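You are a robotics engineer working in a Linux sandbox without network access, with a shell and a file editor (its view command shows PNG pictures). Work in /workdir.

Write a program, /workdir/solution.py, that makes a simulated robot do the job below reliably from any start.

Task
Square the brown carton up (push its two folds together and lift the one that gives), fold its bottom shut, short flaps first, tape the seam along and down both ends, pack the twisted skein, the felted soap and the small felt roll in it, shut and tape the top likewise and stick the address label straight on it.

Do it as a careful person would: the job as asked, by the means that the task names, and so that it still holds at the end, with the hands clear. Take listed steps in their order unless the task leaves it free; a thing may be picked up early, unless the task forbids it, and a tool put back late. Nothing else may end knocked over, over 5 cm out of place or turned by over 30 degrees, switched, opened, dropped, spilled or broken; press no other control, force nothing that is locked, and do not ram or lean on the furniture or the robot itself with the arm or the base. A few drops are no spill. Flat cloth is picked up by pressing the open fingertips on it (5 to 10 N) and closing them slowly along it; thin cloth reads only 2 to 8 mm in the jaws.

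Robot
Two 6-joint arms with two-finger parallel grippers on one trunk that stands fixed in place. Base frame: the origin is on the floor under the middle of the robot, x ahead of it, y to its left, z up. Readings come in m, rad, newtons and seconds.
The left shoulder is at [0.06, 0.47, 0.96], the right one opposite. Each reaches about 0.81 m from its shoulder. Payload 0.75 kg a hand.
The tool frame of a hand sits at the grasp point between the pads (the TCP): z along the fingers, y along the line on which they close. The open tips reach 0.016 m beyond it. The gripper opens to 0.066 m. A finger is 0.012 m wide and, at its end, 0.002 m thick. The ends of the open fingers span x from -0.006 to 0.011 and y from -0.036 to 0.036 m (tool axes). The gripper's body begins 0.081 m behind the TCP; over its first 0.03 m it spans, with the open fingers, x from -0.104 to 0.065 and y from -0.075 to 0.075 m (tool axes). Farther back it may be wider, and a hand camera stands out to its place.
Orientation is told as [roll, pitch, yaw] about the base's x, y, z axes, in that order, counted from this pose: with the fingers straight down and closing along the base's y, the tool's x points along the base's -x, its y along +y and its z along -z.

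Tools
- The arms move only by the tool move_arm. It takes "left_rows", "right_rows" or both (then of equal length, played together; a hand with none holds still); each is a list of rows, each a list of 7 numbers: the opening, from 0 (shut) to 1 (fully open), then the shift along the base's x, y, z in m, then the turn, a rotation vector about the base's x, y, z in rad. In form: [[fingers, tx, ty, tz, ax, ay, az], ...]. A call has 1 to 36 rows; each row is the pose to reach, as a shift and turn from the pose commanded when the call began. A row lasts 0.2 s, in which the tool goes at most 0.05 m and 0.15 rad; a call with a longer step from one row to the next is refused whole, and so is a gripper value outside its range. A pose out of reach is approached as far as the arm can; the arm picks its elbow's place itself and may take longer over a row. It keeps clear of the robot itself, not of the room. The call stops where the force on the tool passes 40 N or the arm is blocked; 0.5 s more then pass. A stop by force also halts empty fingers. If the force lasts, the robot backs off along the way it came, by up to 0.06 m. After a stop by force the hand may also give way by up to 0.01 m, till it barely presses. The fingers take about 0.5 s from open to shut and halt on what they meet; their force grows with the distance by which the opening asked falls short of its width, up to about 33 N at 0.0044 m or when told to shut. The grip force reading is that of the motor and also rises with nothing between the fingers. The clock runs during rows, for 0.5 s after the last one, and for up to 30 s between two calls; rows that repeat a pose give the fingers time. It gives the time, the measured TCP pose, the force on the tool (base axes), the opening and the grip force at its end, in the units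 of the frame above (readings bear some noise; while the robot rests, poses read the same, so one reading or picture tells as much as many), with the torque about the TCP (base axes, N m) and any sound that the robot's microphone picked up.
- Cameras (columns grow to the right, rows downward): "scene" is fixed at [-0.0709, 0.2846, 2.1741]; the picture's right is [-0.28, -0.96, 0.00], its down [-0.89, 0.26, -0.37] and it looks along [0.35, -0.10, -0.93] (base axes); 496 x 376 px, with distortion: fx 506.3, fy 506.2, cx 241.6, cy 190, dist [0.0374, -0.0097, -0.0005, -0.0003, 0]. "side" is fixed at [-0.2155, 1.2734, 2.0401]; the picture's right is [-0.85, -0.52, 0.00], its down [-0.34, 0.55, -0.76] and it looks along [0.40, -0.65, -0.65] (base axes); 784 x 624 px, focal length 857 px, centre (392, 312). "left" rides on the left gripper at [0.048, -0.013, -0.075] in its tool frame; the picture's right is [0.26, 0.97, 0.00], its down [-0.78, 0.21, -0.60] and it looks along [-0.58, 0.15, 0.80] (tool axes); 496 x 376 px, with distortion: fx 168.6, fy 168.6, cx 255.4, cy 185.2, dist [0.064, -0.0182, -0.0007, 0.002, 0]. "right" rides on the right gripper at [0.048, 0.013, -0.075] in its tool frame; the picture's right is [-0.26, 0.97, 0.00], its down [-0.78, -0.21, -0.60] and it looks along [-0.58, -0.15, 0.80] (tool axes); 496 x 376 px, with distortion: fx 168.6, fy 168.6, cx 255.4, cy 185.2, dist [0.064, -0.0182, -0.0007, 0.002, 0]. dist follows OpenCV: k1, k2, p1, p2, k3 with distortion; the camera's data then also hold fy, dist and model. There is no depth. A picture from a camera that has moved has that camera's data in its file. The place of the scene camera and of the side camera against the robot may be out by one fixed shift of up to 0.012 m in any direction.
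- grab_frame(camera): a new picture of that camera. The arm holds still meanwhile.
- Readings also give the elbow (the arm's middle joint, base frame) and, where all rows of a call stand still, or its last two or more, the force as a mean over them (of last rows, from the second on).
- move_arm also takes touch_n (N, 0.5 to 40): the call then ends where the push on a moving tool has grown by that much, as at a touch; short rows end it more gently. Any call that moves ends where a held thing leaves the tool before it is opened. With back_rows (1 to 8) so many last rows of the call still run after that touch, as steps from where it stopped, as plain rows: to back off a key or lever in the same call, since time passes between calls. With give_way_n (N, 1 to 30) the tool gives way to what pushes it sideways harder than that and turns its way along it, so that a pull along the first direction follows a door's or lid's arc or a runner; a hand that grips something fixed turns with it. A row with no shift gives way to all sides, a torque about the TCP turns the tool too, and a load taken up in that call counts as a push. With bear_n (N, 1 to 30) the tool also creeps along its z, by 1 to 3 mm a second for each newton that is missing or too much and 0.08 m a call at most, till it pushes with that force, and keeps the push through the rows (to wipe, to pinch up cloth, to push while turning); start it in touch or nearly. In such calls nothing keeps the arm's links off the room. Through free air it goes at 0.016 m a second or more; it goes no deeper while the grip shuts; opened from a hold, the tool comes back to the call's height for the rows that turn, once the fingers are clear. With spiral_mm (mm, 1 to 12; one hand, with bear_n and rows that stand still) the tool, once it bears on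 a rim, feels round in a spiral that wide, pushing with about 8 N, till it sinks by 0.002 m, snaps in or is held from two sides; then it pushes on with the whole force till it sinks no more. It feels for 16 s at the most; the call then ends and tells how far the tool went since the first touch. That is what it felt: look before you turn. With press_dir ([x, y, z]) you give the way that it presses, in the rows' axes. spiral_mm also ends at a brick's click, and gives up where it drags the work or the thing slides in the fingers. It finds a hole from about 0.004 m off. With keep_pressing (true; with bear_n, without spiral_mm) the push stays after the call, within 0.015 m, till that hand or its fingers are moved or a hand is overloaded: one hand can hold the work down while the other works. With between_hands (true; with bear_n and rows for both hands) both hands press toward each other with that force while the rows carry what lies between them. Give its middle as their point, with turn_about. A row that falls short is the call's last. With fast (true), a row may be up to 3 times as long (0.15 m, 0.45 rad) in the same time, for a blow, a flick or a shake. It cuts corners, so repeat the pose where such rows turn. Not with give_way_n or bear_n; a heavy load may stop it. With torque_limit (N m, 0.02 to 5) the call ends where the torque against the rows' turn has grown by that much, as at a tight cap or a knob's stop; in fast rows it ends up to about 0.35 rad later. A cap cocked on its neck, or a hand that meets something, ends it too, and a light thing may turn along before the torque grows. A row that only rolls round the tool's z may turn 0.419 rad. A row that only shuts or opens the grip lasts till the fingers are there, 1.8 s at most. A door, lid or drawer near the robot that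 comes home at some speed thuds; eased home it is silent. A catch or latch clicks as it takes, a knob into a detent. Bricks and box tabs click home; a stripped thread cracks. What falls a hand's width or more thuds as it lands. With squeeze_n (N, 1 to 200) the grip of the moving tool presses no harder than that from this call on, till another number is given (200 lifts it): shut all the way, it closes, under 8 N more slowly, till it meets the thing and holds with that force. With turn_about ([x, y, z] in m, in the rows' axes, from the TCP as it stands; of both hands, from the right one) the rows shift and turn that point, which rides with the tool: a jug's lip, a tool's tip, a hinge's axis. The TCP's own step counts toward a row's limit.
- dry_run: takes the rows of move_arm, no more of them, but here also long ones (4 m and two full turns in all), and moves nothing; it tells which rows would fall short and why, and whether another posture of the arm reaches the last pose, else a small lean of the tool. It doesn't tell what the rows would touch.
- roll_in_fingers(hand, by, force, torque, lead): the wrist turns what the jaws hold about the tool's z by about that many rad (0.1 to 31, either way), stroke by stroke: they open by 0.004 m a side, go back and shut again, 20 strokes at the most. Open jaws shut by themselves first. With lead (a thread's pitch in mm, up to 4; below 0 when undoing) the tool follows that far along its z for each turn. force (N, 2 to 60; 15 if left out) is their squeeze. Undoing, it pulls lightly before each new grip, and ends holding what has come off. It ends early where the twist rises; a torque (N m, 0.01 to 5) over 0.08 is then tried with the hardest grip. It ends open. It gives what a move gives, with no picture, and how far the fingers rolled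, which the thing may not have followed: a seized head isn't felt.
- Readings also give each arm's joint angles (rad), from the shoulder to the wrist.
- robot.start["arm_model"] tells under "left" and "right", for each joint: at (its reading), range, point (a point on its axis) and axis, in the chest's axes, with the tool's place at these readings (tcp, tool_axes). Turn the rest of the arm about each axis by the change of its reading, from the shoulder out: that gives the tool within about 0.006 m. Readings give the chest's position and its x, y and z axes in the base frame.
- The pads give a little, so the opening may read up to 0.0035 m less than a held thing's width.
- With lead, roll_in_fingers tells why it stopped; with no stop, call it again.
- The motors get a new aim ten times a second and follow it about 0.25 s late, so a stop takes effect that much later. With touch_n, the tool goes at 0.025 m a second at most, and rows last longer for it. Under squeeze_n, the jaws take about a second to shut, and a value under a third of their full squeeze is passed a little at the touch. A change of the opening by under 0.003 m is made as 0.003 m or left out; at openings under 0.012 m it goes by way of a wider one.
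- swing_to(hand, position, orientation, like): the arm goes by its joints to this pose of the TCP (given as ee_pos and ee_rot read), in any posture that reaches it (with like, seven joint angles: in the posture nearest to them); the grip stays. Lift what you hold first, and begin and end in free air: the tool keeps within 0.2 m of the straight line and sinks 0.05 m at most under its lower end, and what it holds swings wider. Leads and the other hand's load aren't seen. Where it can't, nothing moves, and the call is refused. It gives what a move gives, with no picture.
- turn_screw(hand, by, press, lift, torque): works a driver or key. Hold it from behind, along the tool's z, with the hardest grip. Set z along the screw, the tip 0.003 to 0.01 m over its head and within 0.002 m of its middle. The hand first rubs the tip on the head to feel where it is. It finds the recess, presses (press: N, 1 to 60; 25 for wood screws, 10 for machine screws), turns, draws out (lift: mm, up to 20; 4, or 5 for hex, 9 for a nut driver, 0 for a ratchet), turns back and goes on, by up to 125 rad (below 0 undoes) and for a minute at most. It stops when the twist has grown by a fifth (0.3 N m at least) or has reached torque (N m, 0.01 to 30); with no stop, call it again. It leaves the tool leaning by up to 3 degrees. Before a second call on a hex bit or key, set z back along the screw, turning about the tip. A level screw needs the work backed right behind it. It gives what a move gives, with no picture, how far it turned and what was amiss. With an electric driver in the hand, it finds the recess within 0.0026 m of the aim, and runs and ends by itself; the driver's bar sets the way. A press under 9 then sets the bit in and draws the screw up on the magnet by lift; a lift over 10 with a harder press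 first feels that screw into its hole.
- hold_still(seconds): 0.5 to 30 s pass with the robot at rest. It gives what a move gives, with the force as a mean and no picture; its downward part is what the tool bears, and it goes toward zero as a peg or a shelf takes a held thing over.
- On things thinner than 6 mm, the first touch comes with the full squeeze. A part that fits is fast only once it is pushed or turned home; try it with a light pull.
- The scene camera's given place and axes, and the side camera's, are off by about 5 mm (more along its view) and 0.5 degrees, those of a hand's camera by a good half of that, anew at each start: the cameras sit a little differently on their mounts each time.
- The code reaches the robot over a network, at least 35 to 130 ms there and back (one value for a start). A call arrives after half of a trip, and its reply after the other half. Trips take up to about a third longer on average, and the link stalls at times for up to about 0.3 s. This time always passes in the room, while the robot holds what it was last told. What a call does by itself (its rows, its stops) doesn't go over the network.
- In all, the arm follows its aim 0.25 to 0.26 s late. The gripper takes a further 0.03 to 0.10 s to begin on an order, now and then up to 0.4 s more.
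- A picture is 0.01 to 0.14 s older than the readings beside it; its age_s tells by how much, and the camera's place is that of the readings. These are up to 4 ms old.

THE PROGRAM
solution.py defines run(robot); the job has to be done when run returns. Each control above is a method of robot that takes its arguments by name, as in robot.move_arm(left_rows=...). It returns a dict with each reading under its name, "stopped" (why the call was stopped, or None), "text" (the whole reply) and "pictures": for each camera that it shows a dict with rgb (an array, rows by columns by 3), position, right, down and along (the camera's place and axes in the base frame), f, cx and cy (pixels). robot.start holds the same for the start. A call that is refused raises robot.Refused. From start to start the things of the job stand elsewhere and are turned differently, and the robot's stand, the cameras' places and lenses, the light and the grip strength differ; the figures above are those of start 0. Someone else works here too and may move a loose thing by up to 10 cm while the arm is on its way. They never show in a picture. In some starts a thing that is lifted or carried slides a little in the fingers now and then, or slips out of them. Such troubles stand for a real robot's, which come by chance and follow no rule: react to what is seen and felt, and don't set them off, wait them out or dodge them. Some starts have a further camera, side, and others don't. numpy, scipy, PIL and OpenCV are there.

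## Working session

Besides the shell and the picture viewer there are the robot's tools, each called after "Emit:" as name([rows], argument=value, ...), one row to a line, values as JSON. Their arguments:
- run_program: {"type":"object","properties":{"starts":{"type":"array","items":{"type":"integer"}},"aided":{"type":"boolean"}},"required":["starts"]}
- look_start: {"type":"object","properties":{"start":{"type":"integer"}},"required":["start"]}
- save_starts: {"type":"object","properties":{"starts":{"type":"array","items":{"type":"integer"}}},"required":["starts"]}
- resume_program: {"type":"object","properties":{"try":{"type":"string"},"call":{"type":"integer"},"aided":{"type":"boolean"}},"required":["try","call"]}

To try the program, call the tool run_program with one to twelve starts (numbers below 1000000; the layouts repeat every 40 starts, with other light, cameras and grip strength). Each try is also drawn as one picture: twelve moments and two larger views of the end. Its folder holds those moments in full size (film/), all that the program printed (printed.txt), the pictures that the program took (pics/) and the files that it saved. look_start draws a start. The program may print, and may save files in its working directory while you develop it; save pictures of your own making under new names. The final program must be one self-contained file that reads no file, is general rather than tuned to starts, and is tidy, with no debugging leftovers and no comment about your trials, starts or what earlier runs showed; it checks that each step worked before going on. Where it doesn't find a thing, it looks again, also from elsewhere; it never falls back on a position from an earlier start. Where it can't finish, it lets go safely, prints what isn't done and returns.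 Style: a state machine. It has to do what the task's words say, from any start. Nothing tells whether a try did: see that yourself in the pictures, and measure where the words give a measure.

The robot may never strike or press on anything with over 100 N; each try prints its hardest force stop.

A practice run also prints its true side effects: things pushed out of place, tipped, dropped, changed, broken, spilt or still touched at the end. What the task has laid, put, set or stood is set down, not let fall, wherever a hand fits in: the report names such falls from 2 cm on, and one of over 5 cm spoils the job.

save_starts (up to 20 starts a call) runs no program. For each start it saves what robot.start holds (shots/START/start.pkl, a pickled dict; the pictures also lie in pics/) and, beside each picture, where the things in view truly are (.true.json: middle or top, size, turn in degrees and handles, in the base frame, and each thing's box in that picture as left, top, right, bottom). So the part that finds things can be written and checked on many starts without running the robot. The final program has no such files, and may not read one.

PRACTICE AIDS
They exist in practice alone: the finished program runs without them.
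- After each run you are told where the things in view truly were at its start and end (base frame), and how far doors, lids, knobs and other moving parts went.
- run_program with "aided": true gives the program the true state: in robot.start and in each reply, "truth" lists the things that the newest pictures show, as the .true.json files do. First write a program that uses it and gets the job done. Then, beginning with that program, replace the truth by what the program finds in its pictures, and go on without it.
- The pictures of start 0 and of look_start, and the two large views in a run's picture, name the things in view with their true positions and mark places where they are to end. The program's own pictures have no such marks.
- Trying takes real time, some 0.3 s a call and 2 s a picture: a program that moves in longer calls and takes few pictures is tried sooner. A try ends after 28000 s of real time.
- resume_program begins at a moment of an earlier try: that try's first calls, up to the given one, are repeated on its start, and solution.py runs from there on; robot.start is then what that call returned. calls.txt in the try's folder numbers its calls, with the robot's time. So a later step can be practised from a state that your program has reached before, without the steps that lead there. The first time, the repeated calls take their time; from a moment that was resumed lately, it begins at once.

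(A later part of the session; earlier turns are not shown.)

Emit:
run_program(starts=[15,16,37,33,31,24], aided=true)

```text
start 15: the program ran to its end; ended at 1065 s after 589 calls; force stops 0; side effects: none; picture: runs/123_start15/film.png
truly, at the start (base frame, m): brown carton middle [0.417, -0.014, 0.742], turned -77.0 degrees; twisted skein middle [0.369, 0.144, 0.758], turned -177.0 degrees; brown carton inside top [0.373, -0.024, 0.813], turned -77.0 degrees; felted soap middle [0.397, 0.325, 0.756], turned 8.0 degrees; small felt roll middle [0.281, 0.254, 0.759], turned -122.0 degrees; address label middle [0.38, -0.538, 0.815], turned -120.0 degrees; brown carton back bottom flap middle [0.363, -0.17, 0.751], turned to 0.0 degrees (shut 90.0, open 0.0); brown carton back wall middle [0.448, -0.151, 0.751], turned to 178.0 degrees (shut 90.0, open 0.0); leaflet middle [0.618, 0.208, 0.887], turned -91.0 degrees; brown carton left wall middle [0.409, 0.02, 0.748], turned to 2.0 degrees (shut 90.0, open 0.0); brown carton back top flap middle [0.532, -0.132, 0.751], turned to 0.0 degrees (shut 90.0, open 0.0); brown carton front bottom flap middle [0.332, -0.033, 0.742], turned to 0.0 degrees (shut 90.0, open 0.0); brown carton left bottom flap middle [0.329, 0.002, 0.748], turned to 0.0 degrees (shut 90.0, open 0.0); brown carton left top flap middle [0.489, 0.038, 0.748], turned to 0.0 degrees (shut 90.0, open 0.0); teal tape gun middle [0.504, -0.354, 0.769], turned -6.0 degrees; brown carton front top flap middle [0.501, 0.005, 0.742], turned to 0.0 degrees (shut 90.0, open 0.0)
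truly, at the end (base frame, m): brown carton middle [0.37, -0.056, 0.792], turned 154.0 degrees; twisted skein middle [0.355, -0.022, 0.766], turned 155.0 degrees; brown carton inside top [0.401, 0.009, 0.748], turned 154.0 degrees; felted soap middle [0.39, 0.057, 0.762], turned 156.0 degrees; small felt roll middle [0.368, 0.013, 0.766], turned -25.0 degrees; address label middle [0.384, -0.011, 0.845], turned 63.0 degrees; brown carton right top flap middle [0.335, 0.042, 0.839], turned to 90.0 degrees (shut 90.0, open 0.0); brown carton back top flap middle [0.411, 0.044, 0.843], turned to 90.3 degrees (shut 90.0, open 0.0); brown carton front top flap middle [0.386, -0.024, 0.843], turned to 90.2 degrees (shut 90.0, open 0.0); brown carton left top flap middle [0.462, -0.022, 0.839], turned to 90.0 degrees (shut 90.0, open 0.0); brown carton back wall middle [0.427, 0.076, 0.792], turned to 92.7 degrees (shut 90.0, open 0.0); brown carton right wall middle [0.302, 0.057, 0.792], turned to 87.3 degrees (shut 90.0, open 0.0); leaflet middle [0.609, 0.212, 0.887], turned -94.0 degrees; brown carton left wall middle [0.495, -0.037, 0.792], turned to 87.3 degrees (shut 90.0, open 0.0); brown carton back bottom flap middle [0.411, 0.044, 0.742], turned to 90.0 degrees (shut 90.0, open 0.0); brown carton front bottom flap middle [0.386, -0.024, 0.742], turned to 90.0 degrees (shut 90.0, open 0.0)
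truly, parts that move: brown carton back bottom flap turns from 90 (shut) to 0 (open) degrees: 0 at the start, -2.1 to 90.3 on the way, 90 at the end; brown carton back wall turns from 90 (shut) to 0 (open) degrees: 178 at the start, 45 to 178 on the way, 92.7 at the end; brown carton left wall turns from 90 (shut) to 0 (open) degrees: 2 at the start, 2 to 135 on the way, 87.3 at the end; brown carton back top flap turns from 90 (shut) to 0 (open) degrees: 0 at the start, -34.7 to 90.3 on the way, 90.3 at the end; brown carton front bottom flap turns from 90 (shut) to 0 (open) degrees: 0 at the start, -4.7 to 90.5 on the way, 90 at the end; brown carton left bottom flap turns from 90 (shut) to 0 (open) degrees: 0 at the start, -1.5 to 108.1 on the way, 89.7 at the end; brown carton left top flap turns from 90 (shut) to 0 (open) degrees: 0 at the start, -1.3 to 155.4 on the way, 90 at the end; brown carton front top flap turns from 90 (shut) to 0 (open) degrees: 0 at the start, -36.2 to 90.4 on the way, 90.2 at the end
  FIT 107 bot 0.383 0.030 -47 sh-15 q0.82 -16,1,-0@7/-0 -19,6,-0@2/0 -18,1,-0@4/0 -15,-5,-0@5/0
  FIT 157 bot 0.365 0.015 -26 sh-1 q0.70 -8,-4,-0@87/85 -7,-1,-0@-1/-2 -7,1,-0@92/106 -7,-1,-0@54/56
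fold_right: the right flap has not gone down
  tape [0.56 0.52 0.51 0.49 0.49 0.48 0.47 0.31 0.25 0.66 0.59]
survey@0 make_room@31 clear@31 make_room@42 slide@42 inspect_lying@46 make_room@50 slide@50 inspect_lying@56 make_room@60 square@60 inspect_lying@79 stand_up@83 short@97 crease_far@116 near@128 right@151 recover@163 inspect@169 near@173 right@182 left@191 take_gun@198 right_gun@205 tape@210 put_gun@249 check_tape@254 tip_over@262 set_upright@284 spread@298 pick@310 stow@322 pick@334 stow@343 pick@357 stow@368 pick@379 gather@385 short@397 crease_far@422 near@435 right@458 left@467 take_gun@474 right_gun@481 tape@486 put_gun@528 check_tape@533 take_label@545 stick_label@556 press_label@576 -> done

start 16: the program ran to its end; ended at 1324 s after 771 calls; force stops 0; side effects: none; picture: runs/123_start16/film.png
truly, at the start (base frame, m): brown carton middle [0.415, 0.01, 0.742], turned -90.0 degrees; twisted skein middle [0.344, 0.363, 0.758], turned 5.0 degrees; brown carton inside top [0.37, 0.01, 0.813], turned -90.0 degrees; felted soap middle [0.417, 0.185, 0.756], turned -167.0 degrees; small felt roll middle [0.482, 0.31, 0.759], turned 83.0 degrees; address label middle [0.445, -0.51, 0.815], turned -90.0 degrees; leaflet middle [0.634, 0.22, 0.887], turned -90.0 degrees; brown carton back bottom flap middle [0.329, -0.13, 0.751], turned to 0.0 degrees (shut 90.0, open 0.0); brown carton back wall middle [0.415, -0.13, 0.751], turned to 178.0 degrees (shut 90.0, open 0.0); bobbin winder plug middle [0.752, 0.26, 0.995], turned 90.0 degrees; brown carton front bottom flap middle [0.329, 0.01, 0.742], turned to 0.0 degrees (shut 90.0, open 0.0); brown carton left bottom flap middle [0.333, 0.045, 0.748], turned to 0.0 degrees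 (shut 90.0, open 0.0); brown carton back top flap middle [0.501, -0.13, 0.751], turned to 0.0 degrees (shut 90.0, open 0.0); brown carton left wall middle [0.415, 0.045, 0.748], turned to 2.0 degrees (shut 90.0, open 0.0); brown carton front top flap middle [0.501, 0.01, 0.742], turned to 0.0 degrees (shut 90.0, open 0.0); brown carton left top flap middle [0.497, 0.045, 0.748], turned to 0.0 degrees (shut 90.0, open 0.0)
truly, at the end (base frame, m): brown carton middle [0.362, -0.052, 0.792], turned 157.0 degrees; twisted skein middle [0.346, -0.02, 0.766], turned 159.0 degrees; brown carton inside top [0.39, 0.014, 0.748], turned 157.0 degrees; small felt roll middle [0.351, 0.018, 0.785], turned 158.0 degrees; address label middle [0.382, -0.017, 0.845], turned -113.0 degrees; brown carton right top flap middle [0.324, 0.043, 0.839], turned to 90.0 degrees (shut 90.0, open 0.0); brown carton front top flap middle [0.376, -0.02, 0.843], turned to 90.3 degrees (shut 90.0, open 0.0); brown carton back top flap middle [0.401, 0.048, 0.843], turned to 90.3 degrees (shut 90.0, open 0.0); brown carton left top flap middle [0.454, -0.015, 0.839], turned to 90.0 degrees (shut 90.0, open 0.0); brown carton back wall middle [0.415, 0.081, 0.792], turned to 91.6 degrees (shut 90.0, open 0.0); brown carton right wall middle [0.29, 0.057, 0.792], turned to 88.4 degrees (shut 90.0, open 0.0); brown carton left wall middle [0.487, -0.028, 0.792], turned to 88.4 degrees (shut 90.0, open 0.0); brown carton back bottom flap middle [0.401, 0.048, 0.742], turned to 90.0 degrees (shut 90.0, open 0.0); brown carton front bottom flap middle [0.376, -0.02, 0.742], turned to 90.0 degrees (shut 90.0, open 0.0); leaflet middle [0.634, 0.22, 0.887], turned -90.0 degrees; brown carton left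 bottom flap middle [0.454, -0.015, 0.745], turned to 89.7 degrees (shut 90.0, open 0.0)
truly, parts that move: brown carton back bottom flap turns from 90 (shut) to 0 (open) degrees: 0 at the start, -0.2 to 90.3 on the way, 90 at the end; brown carton back wall turns from 90 (shut) to 0 (open) degrees: 178 at the start, 45 to 178 on the way, 91.6 at the end; brown carton front bottom flap turns from 90 (shut) to 0 (open) degrees: 0 at the start, -4.6 to 90.4 on the way, 90 at the end; brown carton left bottom flap turns from 90 (shut) to 0 (open) degrees: 0 at the start, -1.9 to 107.8 on the way, 89.7 at the end; brown carton back top flap turns from 90 (shut) to 0 (open) degrees: 0 at the start, -36.2 to 90.3 on the way, 90.3 at the end; brown carton left wall turns from 90 (shut) to 0 (open) degrees: 2 at the start, 2 to 135 on the way, 88.4 at the end; brown carton front top flap turns from 90 (shut) to 0 (open) degrees: 0 at the start, -36 to 90.4 on the way, 90.3 at the end; brown carton left top flap turns from 90 (shut) to 0 (open) degrees: 0 at the start, 0 to 153.7 on the way, 90 at the end
  FIT 243 on  0.351 0.049 1 sh2 q0.80 2,3,1@-1/-0 2,-1,-3@4/1 ? 2,-1,4@7/5
  FIT 247 on  0.351 0.050 3 sh5 q0.81 3,3,1@2/-0 0,-2,-6@4/1 ? 4,-1,7@7/5
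  tape [ 0.66  0.64  0.61  0.65  0.62  0.63  0.65 -0.07 -0.09  0.65  0.65]
  tape [ 0.68  0.66  0.64  0.63  0.63  0.65  0.65 -0.09 -0.05  0.64  0.62]
survey@0 make_room@31 clear@31 make_room@42 slide@42 inspect_lying@46 make_room@50 square@50 inspect_lying@69 stand_up@73 short@87 crease_far@106 near@119 right@142 left@148 take_gun@155 right_gun@162 tape@167 put_gun@208 check_tape@213 tip_over@221 set_upright@243 spread@257 pick@269 stow@278 pick@291 pick@303 stow@315 pick@328 stow@337 pick@349 gather@355 short@367 crease_far@392 near@405 right@428 left@434 take_gun@441 right_gun@448 tape@454 put_gun@493 check_tape@498 left@506 take_gun@513 right_gun@520 tape@525 put_gun@564 check_tape@569 left@577 take_gun@584 right_gun@591 tape@597 put_gun@636 check_tape@641 left@649 take_gun@656 right_gun@663 tape@668 put_gun@707 check_tape@712 take_label@723 stick_label@736 press_label@758 -> done

start 37: the program ran to its end; ended at 1214 s after 719 calls; force stops 0; side effects: none; picture: runs/123_start37/film.png
truly, at the start (base frame, m): twisted skein middle [0.38, 0.365, 0.758], turned -71.0 degrees; brown carton inside top [0.448, -0.002, 0.813], turned -97.0 degrees; felted soap middle [0.579, 0.317, 0.756], turned -58.0 degrees; small felt roll middle [0.511, 0.186, 0.759], turned -50.0 degrees; address label middle [0.489, -0.518, 0.815], turned -113.0 degrees; brown carton back bottom flap middle [0.389, -0.136, 0.751], turned to 0.0 degrees (shut 90.0, open 0.0); brown carton right bottom flap middle [0.389, -0.171, 0.744], turned to -0.0 degrees (shut 90.0, open 0.0); brown carton front bottom flap middle [0.406, 0.003, 0.742], turned to 0.0 degrees (shut 90.0, open 0.0); brown carton left bottom flap middle [0.415, 0.038, 0.748], turned to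 0.0 degrees (shut 90.0, open 0.0); brown carton back wall middle [0.475, -0.146, 0.751], turned to 178.0 degrees (shut 90.0, open 0.0); brown carton right wall middle [0.47, -0.181, 0.744], turned to 2.0 degrees (shut 90.0, open 0.0); brown carton left wall middle [0.496, 0.027, 0.748], turned to 2.0 degrees (shut 90.0, open 0.0); brown carton back top flap middle [0.56, -0.157, 0.751], turned to 0.0 degrees (shut 90.0, open 0.0); brown carton right top flap middle [0.552, -0.191, 0.744], turned to -0.0 degrees (shut 90.0, open 0.0); brown carton front top flap middle [0.578, -0.018, 0.742], turned to 0.0 degrees (shut 90.0, open 0.0); brown carton left top flap middle [0.578, 0.017, 0.748], turned to 0.0 degrees (shut 90.0, open 0.0)
truly, at the end (base frame, m): brown carton middle [0.398, -0.056, 0.792], turned 159.0 degrees; twisted skein middle [0.387, -0.029, 0.766], turned -21.0 degrees; brown carton inside top [0.424, 0.011, 0.748], turned 159.0 degrees; felted soap middle [0.422, 0.051, 0.762], turned -28.0 degrees; small felt roll middle [0.39, 0.013, 0.775], turned -24.0 degrees; address label middle [0.489, -0.518, 0.815], turned -113.0 degrees; brown carton front top flap middle [0.411, -0.022, 0.843], turned to 90.3 degrees (shut 90.0, open 0.0); brown carton back top flap middle [0.443, 0.043, 0.843], turned to 90.3 degrees (shut 90.0, open 0.0); brown carton right top flap middle [0.36, 0.035, 0.839], turned to 90.0 degrees (shut 90.0, open 0.0); brown carton left top flap middle [0.494, -0.014, 0.839], turned to 90.0 degrees (shut 90.0, open 0.0); brown carton back wall middle [0.456, 0.076, 0.792], turned to 87.8 degrees (shut 90.0, open 0.0); brown carton right wall middle [0.327, 0.049, 0.792], turned to 92.2 degrees (shut 90.0, open 0.0); brown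 carton left wall middle [0.526, -0.029, 0.792], turned to 92.2 degrees (shut 90.0, open 0.0); brown carton right bottom flap middle [0.36, 0.035, 0.745], turned to 89.7 degrees (shut 90.0, open 0.0); brown carton back bottom flap middle [0.443, 0.043, 0.742], turned to 90.0 degrees (shut 90.0, open 0.0); brown carton front bottom flap middle [0.411, -0.022, 0.742], turned to 90.0 degrees (shut 90.0, open 0.0)
truly, parts that move: brown carton back bottom flap turns from 90 (shut) to 0 (open) degrees: 0 at the start, 0 to 90.3 on the way, 90 at the end; brown carton right bottom flap turns from 90 (shut) to 0 (open) degrees: -0 at the start, -0 to 154.9 on the way, 89.7 at the end; brown carton front bottom flap turns from 90 (shut) to 0 (open) degrees: 0 at the start, -4.1 to 90.5 on the way, 90 at the end; brown carton left bottom flap turns from 90 (shut) to 0 (open) degrees: 0 at the start, -1.7 to 105.1 on the way, 89.7 at the end; brown carton back wall turns from 90 (shut) to 0 (open) degrees: 178 at the start, 45 to 178 on the way, 87.8 at the end; brown carton right wall turns from 90 (shut) to 0 (open) degrees: 2 at the start, 2 to 135 on the way, 92.2 at the end; brown carton left wall turns from 90 (shut) to 0 (open) degrees: 2 at the start, 2 to 135 on the way, 92.2 at the end; brown carton back top flap turns from 90 (shut) to 0 (open) degrees: 0 at the start, -36.9 to 90.3 on the way, 90.3 at the end
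  FIT 152 bot 0.401 -0.003 -28 sh-1 q0.72 -7,-1,1@93/91 -6,2,-0@5/1 -5,4,1@102/102 -7,2,1@77/90
  FIT 155 bot 0.402 -0.003 -28 sh-1 q0.70 -7,-1,1@93/91 -6,2,-0@6/1 -4,5,1@103/102 -6,1,1@77/90
survey@0 make_room@31 clear@31 make_room@42 slide@42 inspect_lying@48 make_room@52 square@52 inspect_lying@73 stand_up@77 short@91 crease_far@110 near@123 right@146 left@155 take_gun@162 right_gun@169 tape@174 put_gun@213 check_tape@218 tip_over@226 set_upright@244 spread@258 pick@270 stow@281 pick@293 stow@302 pick@315 stow@325 pick@337 gather@343 short@355 crease_far@380 near@392 right@415 left@427 take_gun@434 right_gun@444 tape@449 put_gun@488 check_tape@493 take_label@504 stick_label@516 take_label@536 stick_label@545 take_label@565 stick_label@575 take_label@595 stick_label@606 take_label@626 stick_label@636 take_label@656 stick_label@666 take_label@686 stick_label@699 take_label@719 -> take_label

start 33: the program ran to its end; ended at 977 s after 577 calls; force stops 0; side effects: none; picture: runs/123_start33/film.png
truly, at the start (base frame, m): brown carton middle [0.393, -0.018, 0.742], turned -67.0 degrees; twisted skein middle [0.303, 0.208, 0.758], turned -90.0 degrees; brown carton inside top [0.352, -0.035, 0.813], turned -67.0 degrees; felted soap middle [0.377, 0.339, 0.756], turned -104.0 degrees; small felt roll middle [0.436, 0.226, 0.759], turned -167.0 degrees; address label middle [0.371, -0.537, 0.815], turned -56.0 degrees; leaflet middle [0.616, 0.226, 0.887], turned -86.0 degrees; brown carton back bottom flap middle [0.367, -0.181, 0.751], turned to 0.0 degrees (shut 90.0, open 0.0); brown carton back wall middle [0.447, -0.147, 0.751], turned to 178.0 degrees (shut 90.0, open 0.0); brown carton front bottom flap middle [0.313, -0.051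, 0.742], turned to 0.0 degrees (shut 90.0, open 0.0); brown carton back top flap middle [0.526, -0.114, 0.751], turned to 0.0 degrees (shut 90.0, open 0.0); brown carton left bottom flap middle [0.303, -0.017, 0.748], turned to 0.0 degrees (shut 90.0, open 0.0); brown carton left wall middle [0.38, 0.014, 0.748], turned to 2.0 degrees (shut 90.0, open 0.0); teal tape gun middle [0.446, -0.336, 0.769], turned 7.0 degrees; brown carton front top flap middle [0.473, 0.015, 0.742], turned to 0.0 degrees (shut 90.0, open 0.0); brown carton left top flap middle [0.456, 0.046, 0.748], turned to 0.0 degrees (shut 90.0, open 0.0)
truly, at the end (base frame, m): brown carton middle [0.361, -0.052, 0.792], turned 157.0 degrees; twisted skein middle [0.346, -0.018, 0.766], turned 155.0 degrees; brown carton inside top [0.389, 0.014, 0.748], turned 157.0 degrees; felted soap middle [0.377, 0.051, 0.762], turned -26.0 degrees; small felt roll middle [0.355, 0.018, 0.789], turned -24.0 degrees; address label middle [0.384, -0.011, 0.845], turned -115.0 degrees; brown carton front top flap middle [0.375, -0.019, 0.843], turned to 90.3 degrees (shut 90.0, open 0.0); brown carton right top flap middle [0.322, 0.043, 0.839], turned to 90.0 degrees (shut 90.0, open 0.0); brown carton back top flap middle [0.399, 0.049, 0.843], turned to 90.3 degrees (shut 90.0, open 0.0); brown carton left top flap middle [0.452, -0.014, 0.839], turned to 90.0 degrees (shut 90.0, open 0.0); brown carton back wall middle [0.413, 0.081, 0.792], turned to 91.6 degrees (shut 90.0, open 0.0); brown carton right wall middle [0.289, 0.056, 0.792], turned to 88.4 degrees (shut 90.0, open 0.0); brown carton left wall middle [0.486, -0.027, 0.792], turned to 88.4 degrees (shut 90.0, open 0.0); leaflet middle [0.616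, 0.226, 0.887], turned -86.0 degrees; brown carton front bottom flap middle [0.375, -0.019, 0.742], turned to 90.0 degrees (shut 90.0, open 0.0); brown carton back bottom flap middle [0.399, 0.049, 0.742], turned to 90.0 degrees (shut 90.0, open 0.0)
truly, parts that move: brown carton back bottom flap turns from 90 (shut) to 0 (open) degrees: 0 at the start, -1.5 to 90.4 on the way, 90 at the end; brown carton back wall turns from 90 (shut) to 0 (open) degrees: 178 at the start, 45 to 178 on the way, 91.6 at the end; brown carton front bottom flap turns from 90 (shut) to 0 (open) degrees: 0 at the start, -4.8 to 90.5 on the way, 90 at the end; brown carton back top flap turns from 90 (shut) to 0 (open) degrees: 0 at the start, -36.6 to 90.3 on the way, 90.3 at the end; brown carton left bottom flap turns from 90 (shut) to 0 (open) degrees: 0 at the start, -2 to 105.6 on the way, 89.7 at the end; brown carton left wall turns from 90 (shut) to 0 (open) degrees: 2 at the start, 2 to 135 on the way, 88.4 at the end; brown carton front top flap turns from 90 (shut) to 0 (open) degrees: 0 at the start, -36.2 to 90.4 on the way, 90.3 at the end; brown carton left top flap turns from 90 (shut) to 0 (open) degrees: 0 at the start, -1.4 to 151.9 on the way, 90 at the end
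  FIT 264 bot 0.362 0.006 -22 sh-6 q0.66 4,5,-0@90/90 4,2,-0@90/90 1,0,-0@90/90 -1,4,-0@90/90
  FIT 277 on  0.349 0.049 3 sh1 q0.82 -2,6,1@-0/-1 -2,1,-2@7/1 ? -3,1,3@6/5
survey@0 make_room@31 clear@31 make_room@43 clear@43 make_room@57 slide@57 inspect_lying@63 make_room@67 square@67 inspect_lying@85 make_room@89 square@89 inspect_lying@110 stand_up@114 short@128 crease_far@147 near@159 right@182 left@188 take_gun@195 right_gun@202 tape@205 put_gun@242 check_tape@247 tip_over@255 set_upright@277 spread@291 pick@303 stow@315 pick@327 stow@336 pick@349 stow@361 pick@373 gather@379 short@391 crease_far@416 near@430 right@453 left@459 take_gun@466 right_gun@473 tape@476 put_gun@513 check_tape@518 take_label@529 stick_label@540 press_label@564 -> done

start 31: the program ran to its end; ended at 1291 s after 771 calls; force stops 0; side effects: order back top is still touched; order gun is still touched; picture: runs/123_start31/film.png
truly, at the start (base frame, m): brown carton middle [0.501, 0.022, 0.742], turned -105.0 degrees; twisted skein middle [0.59, 0.404, 0.758], turned 76.0 degrees; brown carton inside top [0.458, 0.034, 0.813], turned -105.0 degrees; felted soap middle [0.539, 0.253, 0.756], turned 11.0 degrees; small felt roll middle [0.401, 0.349, 0.759], turned -88.0 degrees; address label middle [0.63, -0.465, 0.815], turned -110.0 degrees; brown carton back bottom flap middle [0.382, -0.09, 0.751], turned to 0.0 degrees (shut 90.0, open 0.0); brown carton back wall middle [0.465, -0.113, 0.751], turned to 178.0 degrees (shut 90.0, open 0.0); brown carton front bottom flap middle [0.418, 0.045, 0.742], turned to 0.0 degrees (shut 90.0, open 0.0); brown carton left bottom flap middle [0.431, 0.078, 0.748], turned to 0.0 degrees (shut 90.0, open 0.0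); brown carton left wall middle [0.511, 0.056, 0.748], turned to 2.0 degrees (shut 90.0, open 0.0); brown carton back top flap middle [0.548, -0.136, 0.751], turned to 0.0 degrees (shut 90.0, open 0.0); brown carton front top flap middle [0.585, 0.0, 0.742], turned to 0.0 degrees (shut 90.0, open 0.0); brown carton left top flap middle [0.59, 0.034, 0.748], turned to 0.0 degrees (shut 90.0, open 0.0); leaflet middle [0.722, 0.301, 0.887], turned -92.0 degrees; teal tape gun middle [0.589, -0.26, 0.769], turned 4.0 degrees
truly, at the end (base frame, m): brown carton middle [0.405, -0.11, 0.792], turned 173.0 degrees; twisted skein middle [0.381, -0.087, 0.766], turned 173.0 degrees; brown carton inside top [0.413, -0.039, 0.748], turned 173.0 degrees; felted soap middle [0.39, 0.002, 0.762], turned 171.0 degrees; small felt roll middle [0.378, -0.048, 0.766], turned -7.0 degrees; address label middle [0.63, -0.465, 0.815], turned -110.0 degrees; brown carton back top flap middle [0.414, -0.003, 0.843], turned to 90.3 degrees (shut 90.0, open 0.0); brown carton back wall middle [0.418, 0.033, 0.792], turned to 91.5 degrees (shut 90.0, open 0.0); teal tape gun middle [0.23, -0.017, 1.037], turned -5.0 degrees; brown carton left top flap middle [0.482, -0.048, 0.839], turned to 90.0 degrees (shut 90.0, open 0.0); brown carton front top flap middle [0.409, -0.075, 0.843], turned to 90.3 degrees (shut 90.0, open 0.0); brown carton right top flap middle [0.341, -0.03, 0.839], turned to 90.0 degrees (shut 90.0, open 0.0); brown carton back bottom flap middle [0.414, -0.003, 0.742], turned to 90.0 degrees (shut 90.0, open 0.0); brown carton left wall middle [0.518, -0.051, 0.792], turned to 88.5 degrees (shut 90.0, open 0.0); brown carton left bottom flap middle [0.482, -0.048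, 0.745], turned to 89.7 degrees (shut 90.0, open 0.0); brown carton right wall middle [0.305, -0.026, 0.792], turned to 88.5 degrees (shut 90.0, open 0.0)
truly, parts that move: brown carton back bottom flap turns from 90 (shut) to 0 (open) degrees: 0 at the start, -1.4 to 90.3 on the way, 90 at the end; brown carton back wall turns from 90 (shut) to 0 (open) degrees: 178 at the start, 45 to 178 on the way, 91.5 at the end; brown carton front bottom flap turns from 90 (shut) to 0 (open) degrees: 0 at the start, -6.3 to 90.4 on the way, 90 at the end; brown carton left bottom flap turns from 90 (shut) to 0 (open) degrees: 0 at the start, -3.2 to 102.1 on the way, 89.7 at the end; brown carton left wall turns from 90 (shut) to 0 (open) degrees: 2 at the start, 2 to 135 on the way, 88.5 at the end; brown carton back top flap turns from 90 (shut) to 0 (open) degrees: 0 at the start, -33.1 to 90.3 on the way, 90.3 at the end; brown carton front top flap turns from 90 (shut) to 0 (open) degrees: 0 at the start, -36.3 to 90.4 on the way, 90.3 at the end; brown carton left top flap turns from 90 (shut) to 0 (open) degrees: 0 at the start, -1 to 155 on the way, 90 at the end
  FIT 152 bot 0.411 0.002 -29 sh1 q0.76 2,4,-0@91/91 -1,6,-0@-1/-1 0,3,-0@99/100 3,2,-0@74/90
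  FIT 419 upr 0.417 -0.001 -27 sh2 q0.81 2,6,-0@89/90 -1,5,-0@-8/-6 0,4,-0@98/99 2,3,-0@-21/90
fold_right: the right flap has not gone down
fold_right: the right flap has not gone down
fold_right: the right flap has not gone down
fold_right: the right flap has not gone down
fold_right: the right flap has not gone down
  REACH tape:1837 right short 0.234 to [ 0.195 -0.006  1.076] q [ 1.31 -0.14  2.09  1.53 -0.07 -2.06]
tape: right hand out of reach, approached as far as the arm can: row 17 (row 17: joint 6 at its end (1 is at the shoulder); short by 0.009 m and 0.017 rad)
  OFF 604 free_hands:1190 right q [ 1.42 -0.15  2.06  2.12 -0.2  -2.59] aim [ 1.41 -0.15  2.1   1.56 -0.16 -2.05]
  OFF 605 free_hands:1192 right q [ 1.43 -0.29  2.11  2.37 -0.26 -2.86] aim [ 1.42 -0.3   2.18  1.98 -0.18 -2.47]
  tape [0.7  0.68 0.69 0.68 0.66 0.68 0.7  0.31 0.28 0.14 0.11]
  choose right [] [ 0.5  0.7  0.8 -2.1 -1.   1.8] 3.77
  REACH roll_tape:1794 right short 0.017 to [ 0.597 -0.058  0.992] q [ 0.4   0.98  0.58 -2.06 -1.2   1.93]
tape: right hand out of reach, approached as far as the arm can: row 17 (row 17: joint 6 at its end (1 is at the shoulder); short by 0.016 m and 0.105 rad)
  tape [0.7  0.69 0.7  0.67 0.68 0.68 0.69 0.32 0.29 0.14 0.1 ]
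  choose right [] [ 0.5  0.7  0.8 -2.2 -1.1  1.8] 3.98
tape: right hand out of reach, approached as far as the arm can: row 17 (row 17: joint 6 at its end (1 is at the shoulder); short by 0.009 m and 0.052 rad)
survey@0 make_room@31 clear@31 make_room@44 slide@44 inspect_lying@50 make_room@54 square@54 inspect_lying@73 stand_up@77 short@91 crease_far@110 near@123 right@146 left@152 take_gun@159 right_gun@166 tape@171 put_gun@208 check_tape@213 tip_over@221 set_upright@239 spread@253 pick@265 stow@277 pick@289 stow@301 pick@315 stow@324 pick@334 gather@340 short@352 crease_far@377 near@390 right@413 recover@419 inspect@425 near@429 right@438 recover@444 inspect@450 near@454 right@463 recover@469 inspect@475 near@479 right@488 recover@494 inspect@500 near@504 right@513 recover@519 inspect@525 near@529 right@538 left@544 take_gun@551 right_gun@558 tape@563 recover@603 inspect@616 check_tape@620 left@628 take_gun@635 right_gun@642 tape@647 recover@687 inspect@700 check_tape@704 left@712 take_gun@719 right_gun@726 tape@731 recover@771 -> recover

start 24: the program ran to its end; ended at 890 s after 525 calls; force stops 0; side effects: none; picture: runs/123_start24/film.png
truly, at the start (base frame, m): twisted skein middle [0.384, 0.502, 0.758], turned -63.0 degrees; brown carton inside top [0.34, 0.163, 0.813], turned -98.0 degrees; felted soap middle [0.397, 0.342, 0.756], turned -97.0 degrees; small felt roll middle [0.476, 0.378, 0.759], turned -87.0 degrees; address label middle [0.374, -0.399, 0.815], turned -100.0 degrees; brown carton back bottom flap middle [0.28, 0.03, 0.751], turned to 0.0 degrees (shut 90.0, open 0.0); brown carton back wall middle [0.366, 0.018, 0.751], turned to 178.0 degrees (shut 90.0, open 0.0); brown carton right wall middle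 [0.361, -0.017, 0.744], turned to 2.0 degrees (shut 90.0, open 0.0); brown carton front bottom flap middle [0.299, 0.168, 0.742], turned to 0.0 degrees (shut 90.0, open 0.0); brown carton back top flap middle [0.451, 0.006, 0.751], turned to 0.0 degrees (shut 90.0, open 0.0); brown carton left bottom flap middle [0.308, 0.202, 0.748], turned to 0.0 degrees (shut 90.0, open 0.0); brown carton left wall middle [0.389, 0.191, 0.748], turned to 2.0 degrees (shut 90.0, open 0.0); brown carton front top flap middle [0.47, 0.145, 0.742], turned to 0.0 degrees (shut 90.0, open 0.0); brown carton left top flap middle [0.471, 0.18, 0.748], turned to 0.0 degrees (shut 90.0, open 0.0); teal tape gun middle [0.42, -0.183, 0.769], turned 1.0 degrees; leaflet middle [0.612, 0.321, 0.887], turned -85.0 degrees
truly, at the end (base frame, m): brown carton middle [0.361, -0.035, 0.792], turned 157.0 degrees; twisted skein middle [0.345, -0.002, 0.766], turned -21.0 degrees; brown carton inside top [0.389, 0.031, 0.748], turned 157.0 degrees; small felt roll middle [0.35, 0.037, 0.787], turned -21.0 degrees; address label middle [0.378, 0.016, 0.845], turned 65.0 degrees; brown carton front top flap middle [0.375, -0.002, 0.843], turned to 90.3 degrees (shut 90.0, open 0.0); brown carton right top flap middle [0.322, 0.061, 0.839], turned to 90.0 degrees (shut 90.0, open 0.0); brown carton back top flap middle [0.4, 0.066, 0.843], turned to 90.3 degrees (shut 90.0, open 0.0); brown carton left top flap middle [0.452, 0.002, 0.839], turned to 90.0 degrees (shut 90.0, open 0.0); brown carton back wall middle [0.414, 0.098, 0.792], turned to 91.9 degrees (shut 90.0, open 0.0); brown carton right wall middle [0.289, 0.074, 0.792], turned to 88.1 degrees (shut 90.0, open 0.0); teal tape gun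 middle [0.424, -0.193, 0.769], turned 6.0 degrees; brown carton left wall middle [0.485, -0.011, 0.792], turned to 88.1 degrees (shut 90.0, open 0.0); brown carton back bottom flap middle [0.4, 0.066, 0.742], turned to 90.0 degrees (shut 90.0, open 0.0); brown carton front bottom flap middle [0.375, -0.002, 0.742], turned to 90.0 degrees (shut 90.0, open 0.0); leaflet middle [0.612, 0.321, 0.887], turned -85.0 degrees
truly, parts that move: brown carton back bottom flap turns from 90 (shut) to 0 (open) degrees: 0 at the start, -1.1 to 90.4 on the way, 90 at the end; brown carton back wall turns from 90 (shut) to 0 (open) degrees: 178 at the start, 45 to 178 on the way, 91.9 at the end; brown carton right wall turns from 90 (shut) to 0 (open) degrees: 2 at the start, 2 to 135 on the way, 88.1 at the end; brown carton front bottom flap turns from 90 (shut) to 0 (open) degrees: 0 at the start, -4.8 to 90.5 on the way, 90 at the end; brown carton back top flap turns from 90 (shut) to 0 (open) degrees: 0 at the start, -34.7 to 90.4 on the way, 90.3 at the end; brown carton left bottom flap turns from 90 (shut) to 0 (open) degrees: 0 at the start, -1.6 to 104.5 on the way, 89.7 at the end; brown carton left wall turns from 90 (shut) to 0 (open) degrees: 2 at the start, 2 to 135 on the way, 88.1 at the end; brown carton front top flap turns from 90 (shut) to 0 (open) degrees: 0 at the start, -36.8 to 90.4 on the way, 90.3 at the end
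  FIT 231 on  0.357 0.048 -1 sh-2 q0.76 -2,3,1@2/-1 -0,-2,2@-3/1 ? -4,-2,-1@6/5
survey@0 make_room@31 clear@31 make_room@45 square@45 inspect_lying@64 stand_up@68 short@82 crease_far@101 near@113 right@136 left@142 take_gun@149 right_gun@156 tape@159 put_gun@196 check_tape@201 tip_over@209 set_upright@231 spread@245 pick@257 stow@266 pick@278 stow@289 pick@302 stow@311 pick@321 gather@327 short@339 crease_far@364 near@376 right@399 left@405 take_gun@412 right_gun@419 tape@422 put_gun@459 check_tape@464 take_label@475 stick_label@488 press_label@512 -> done
```

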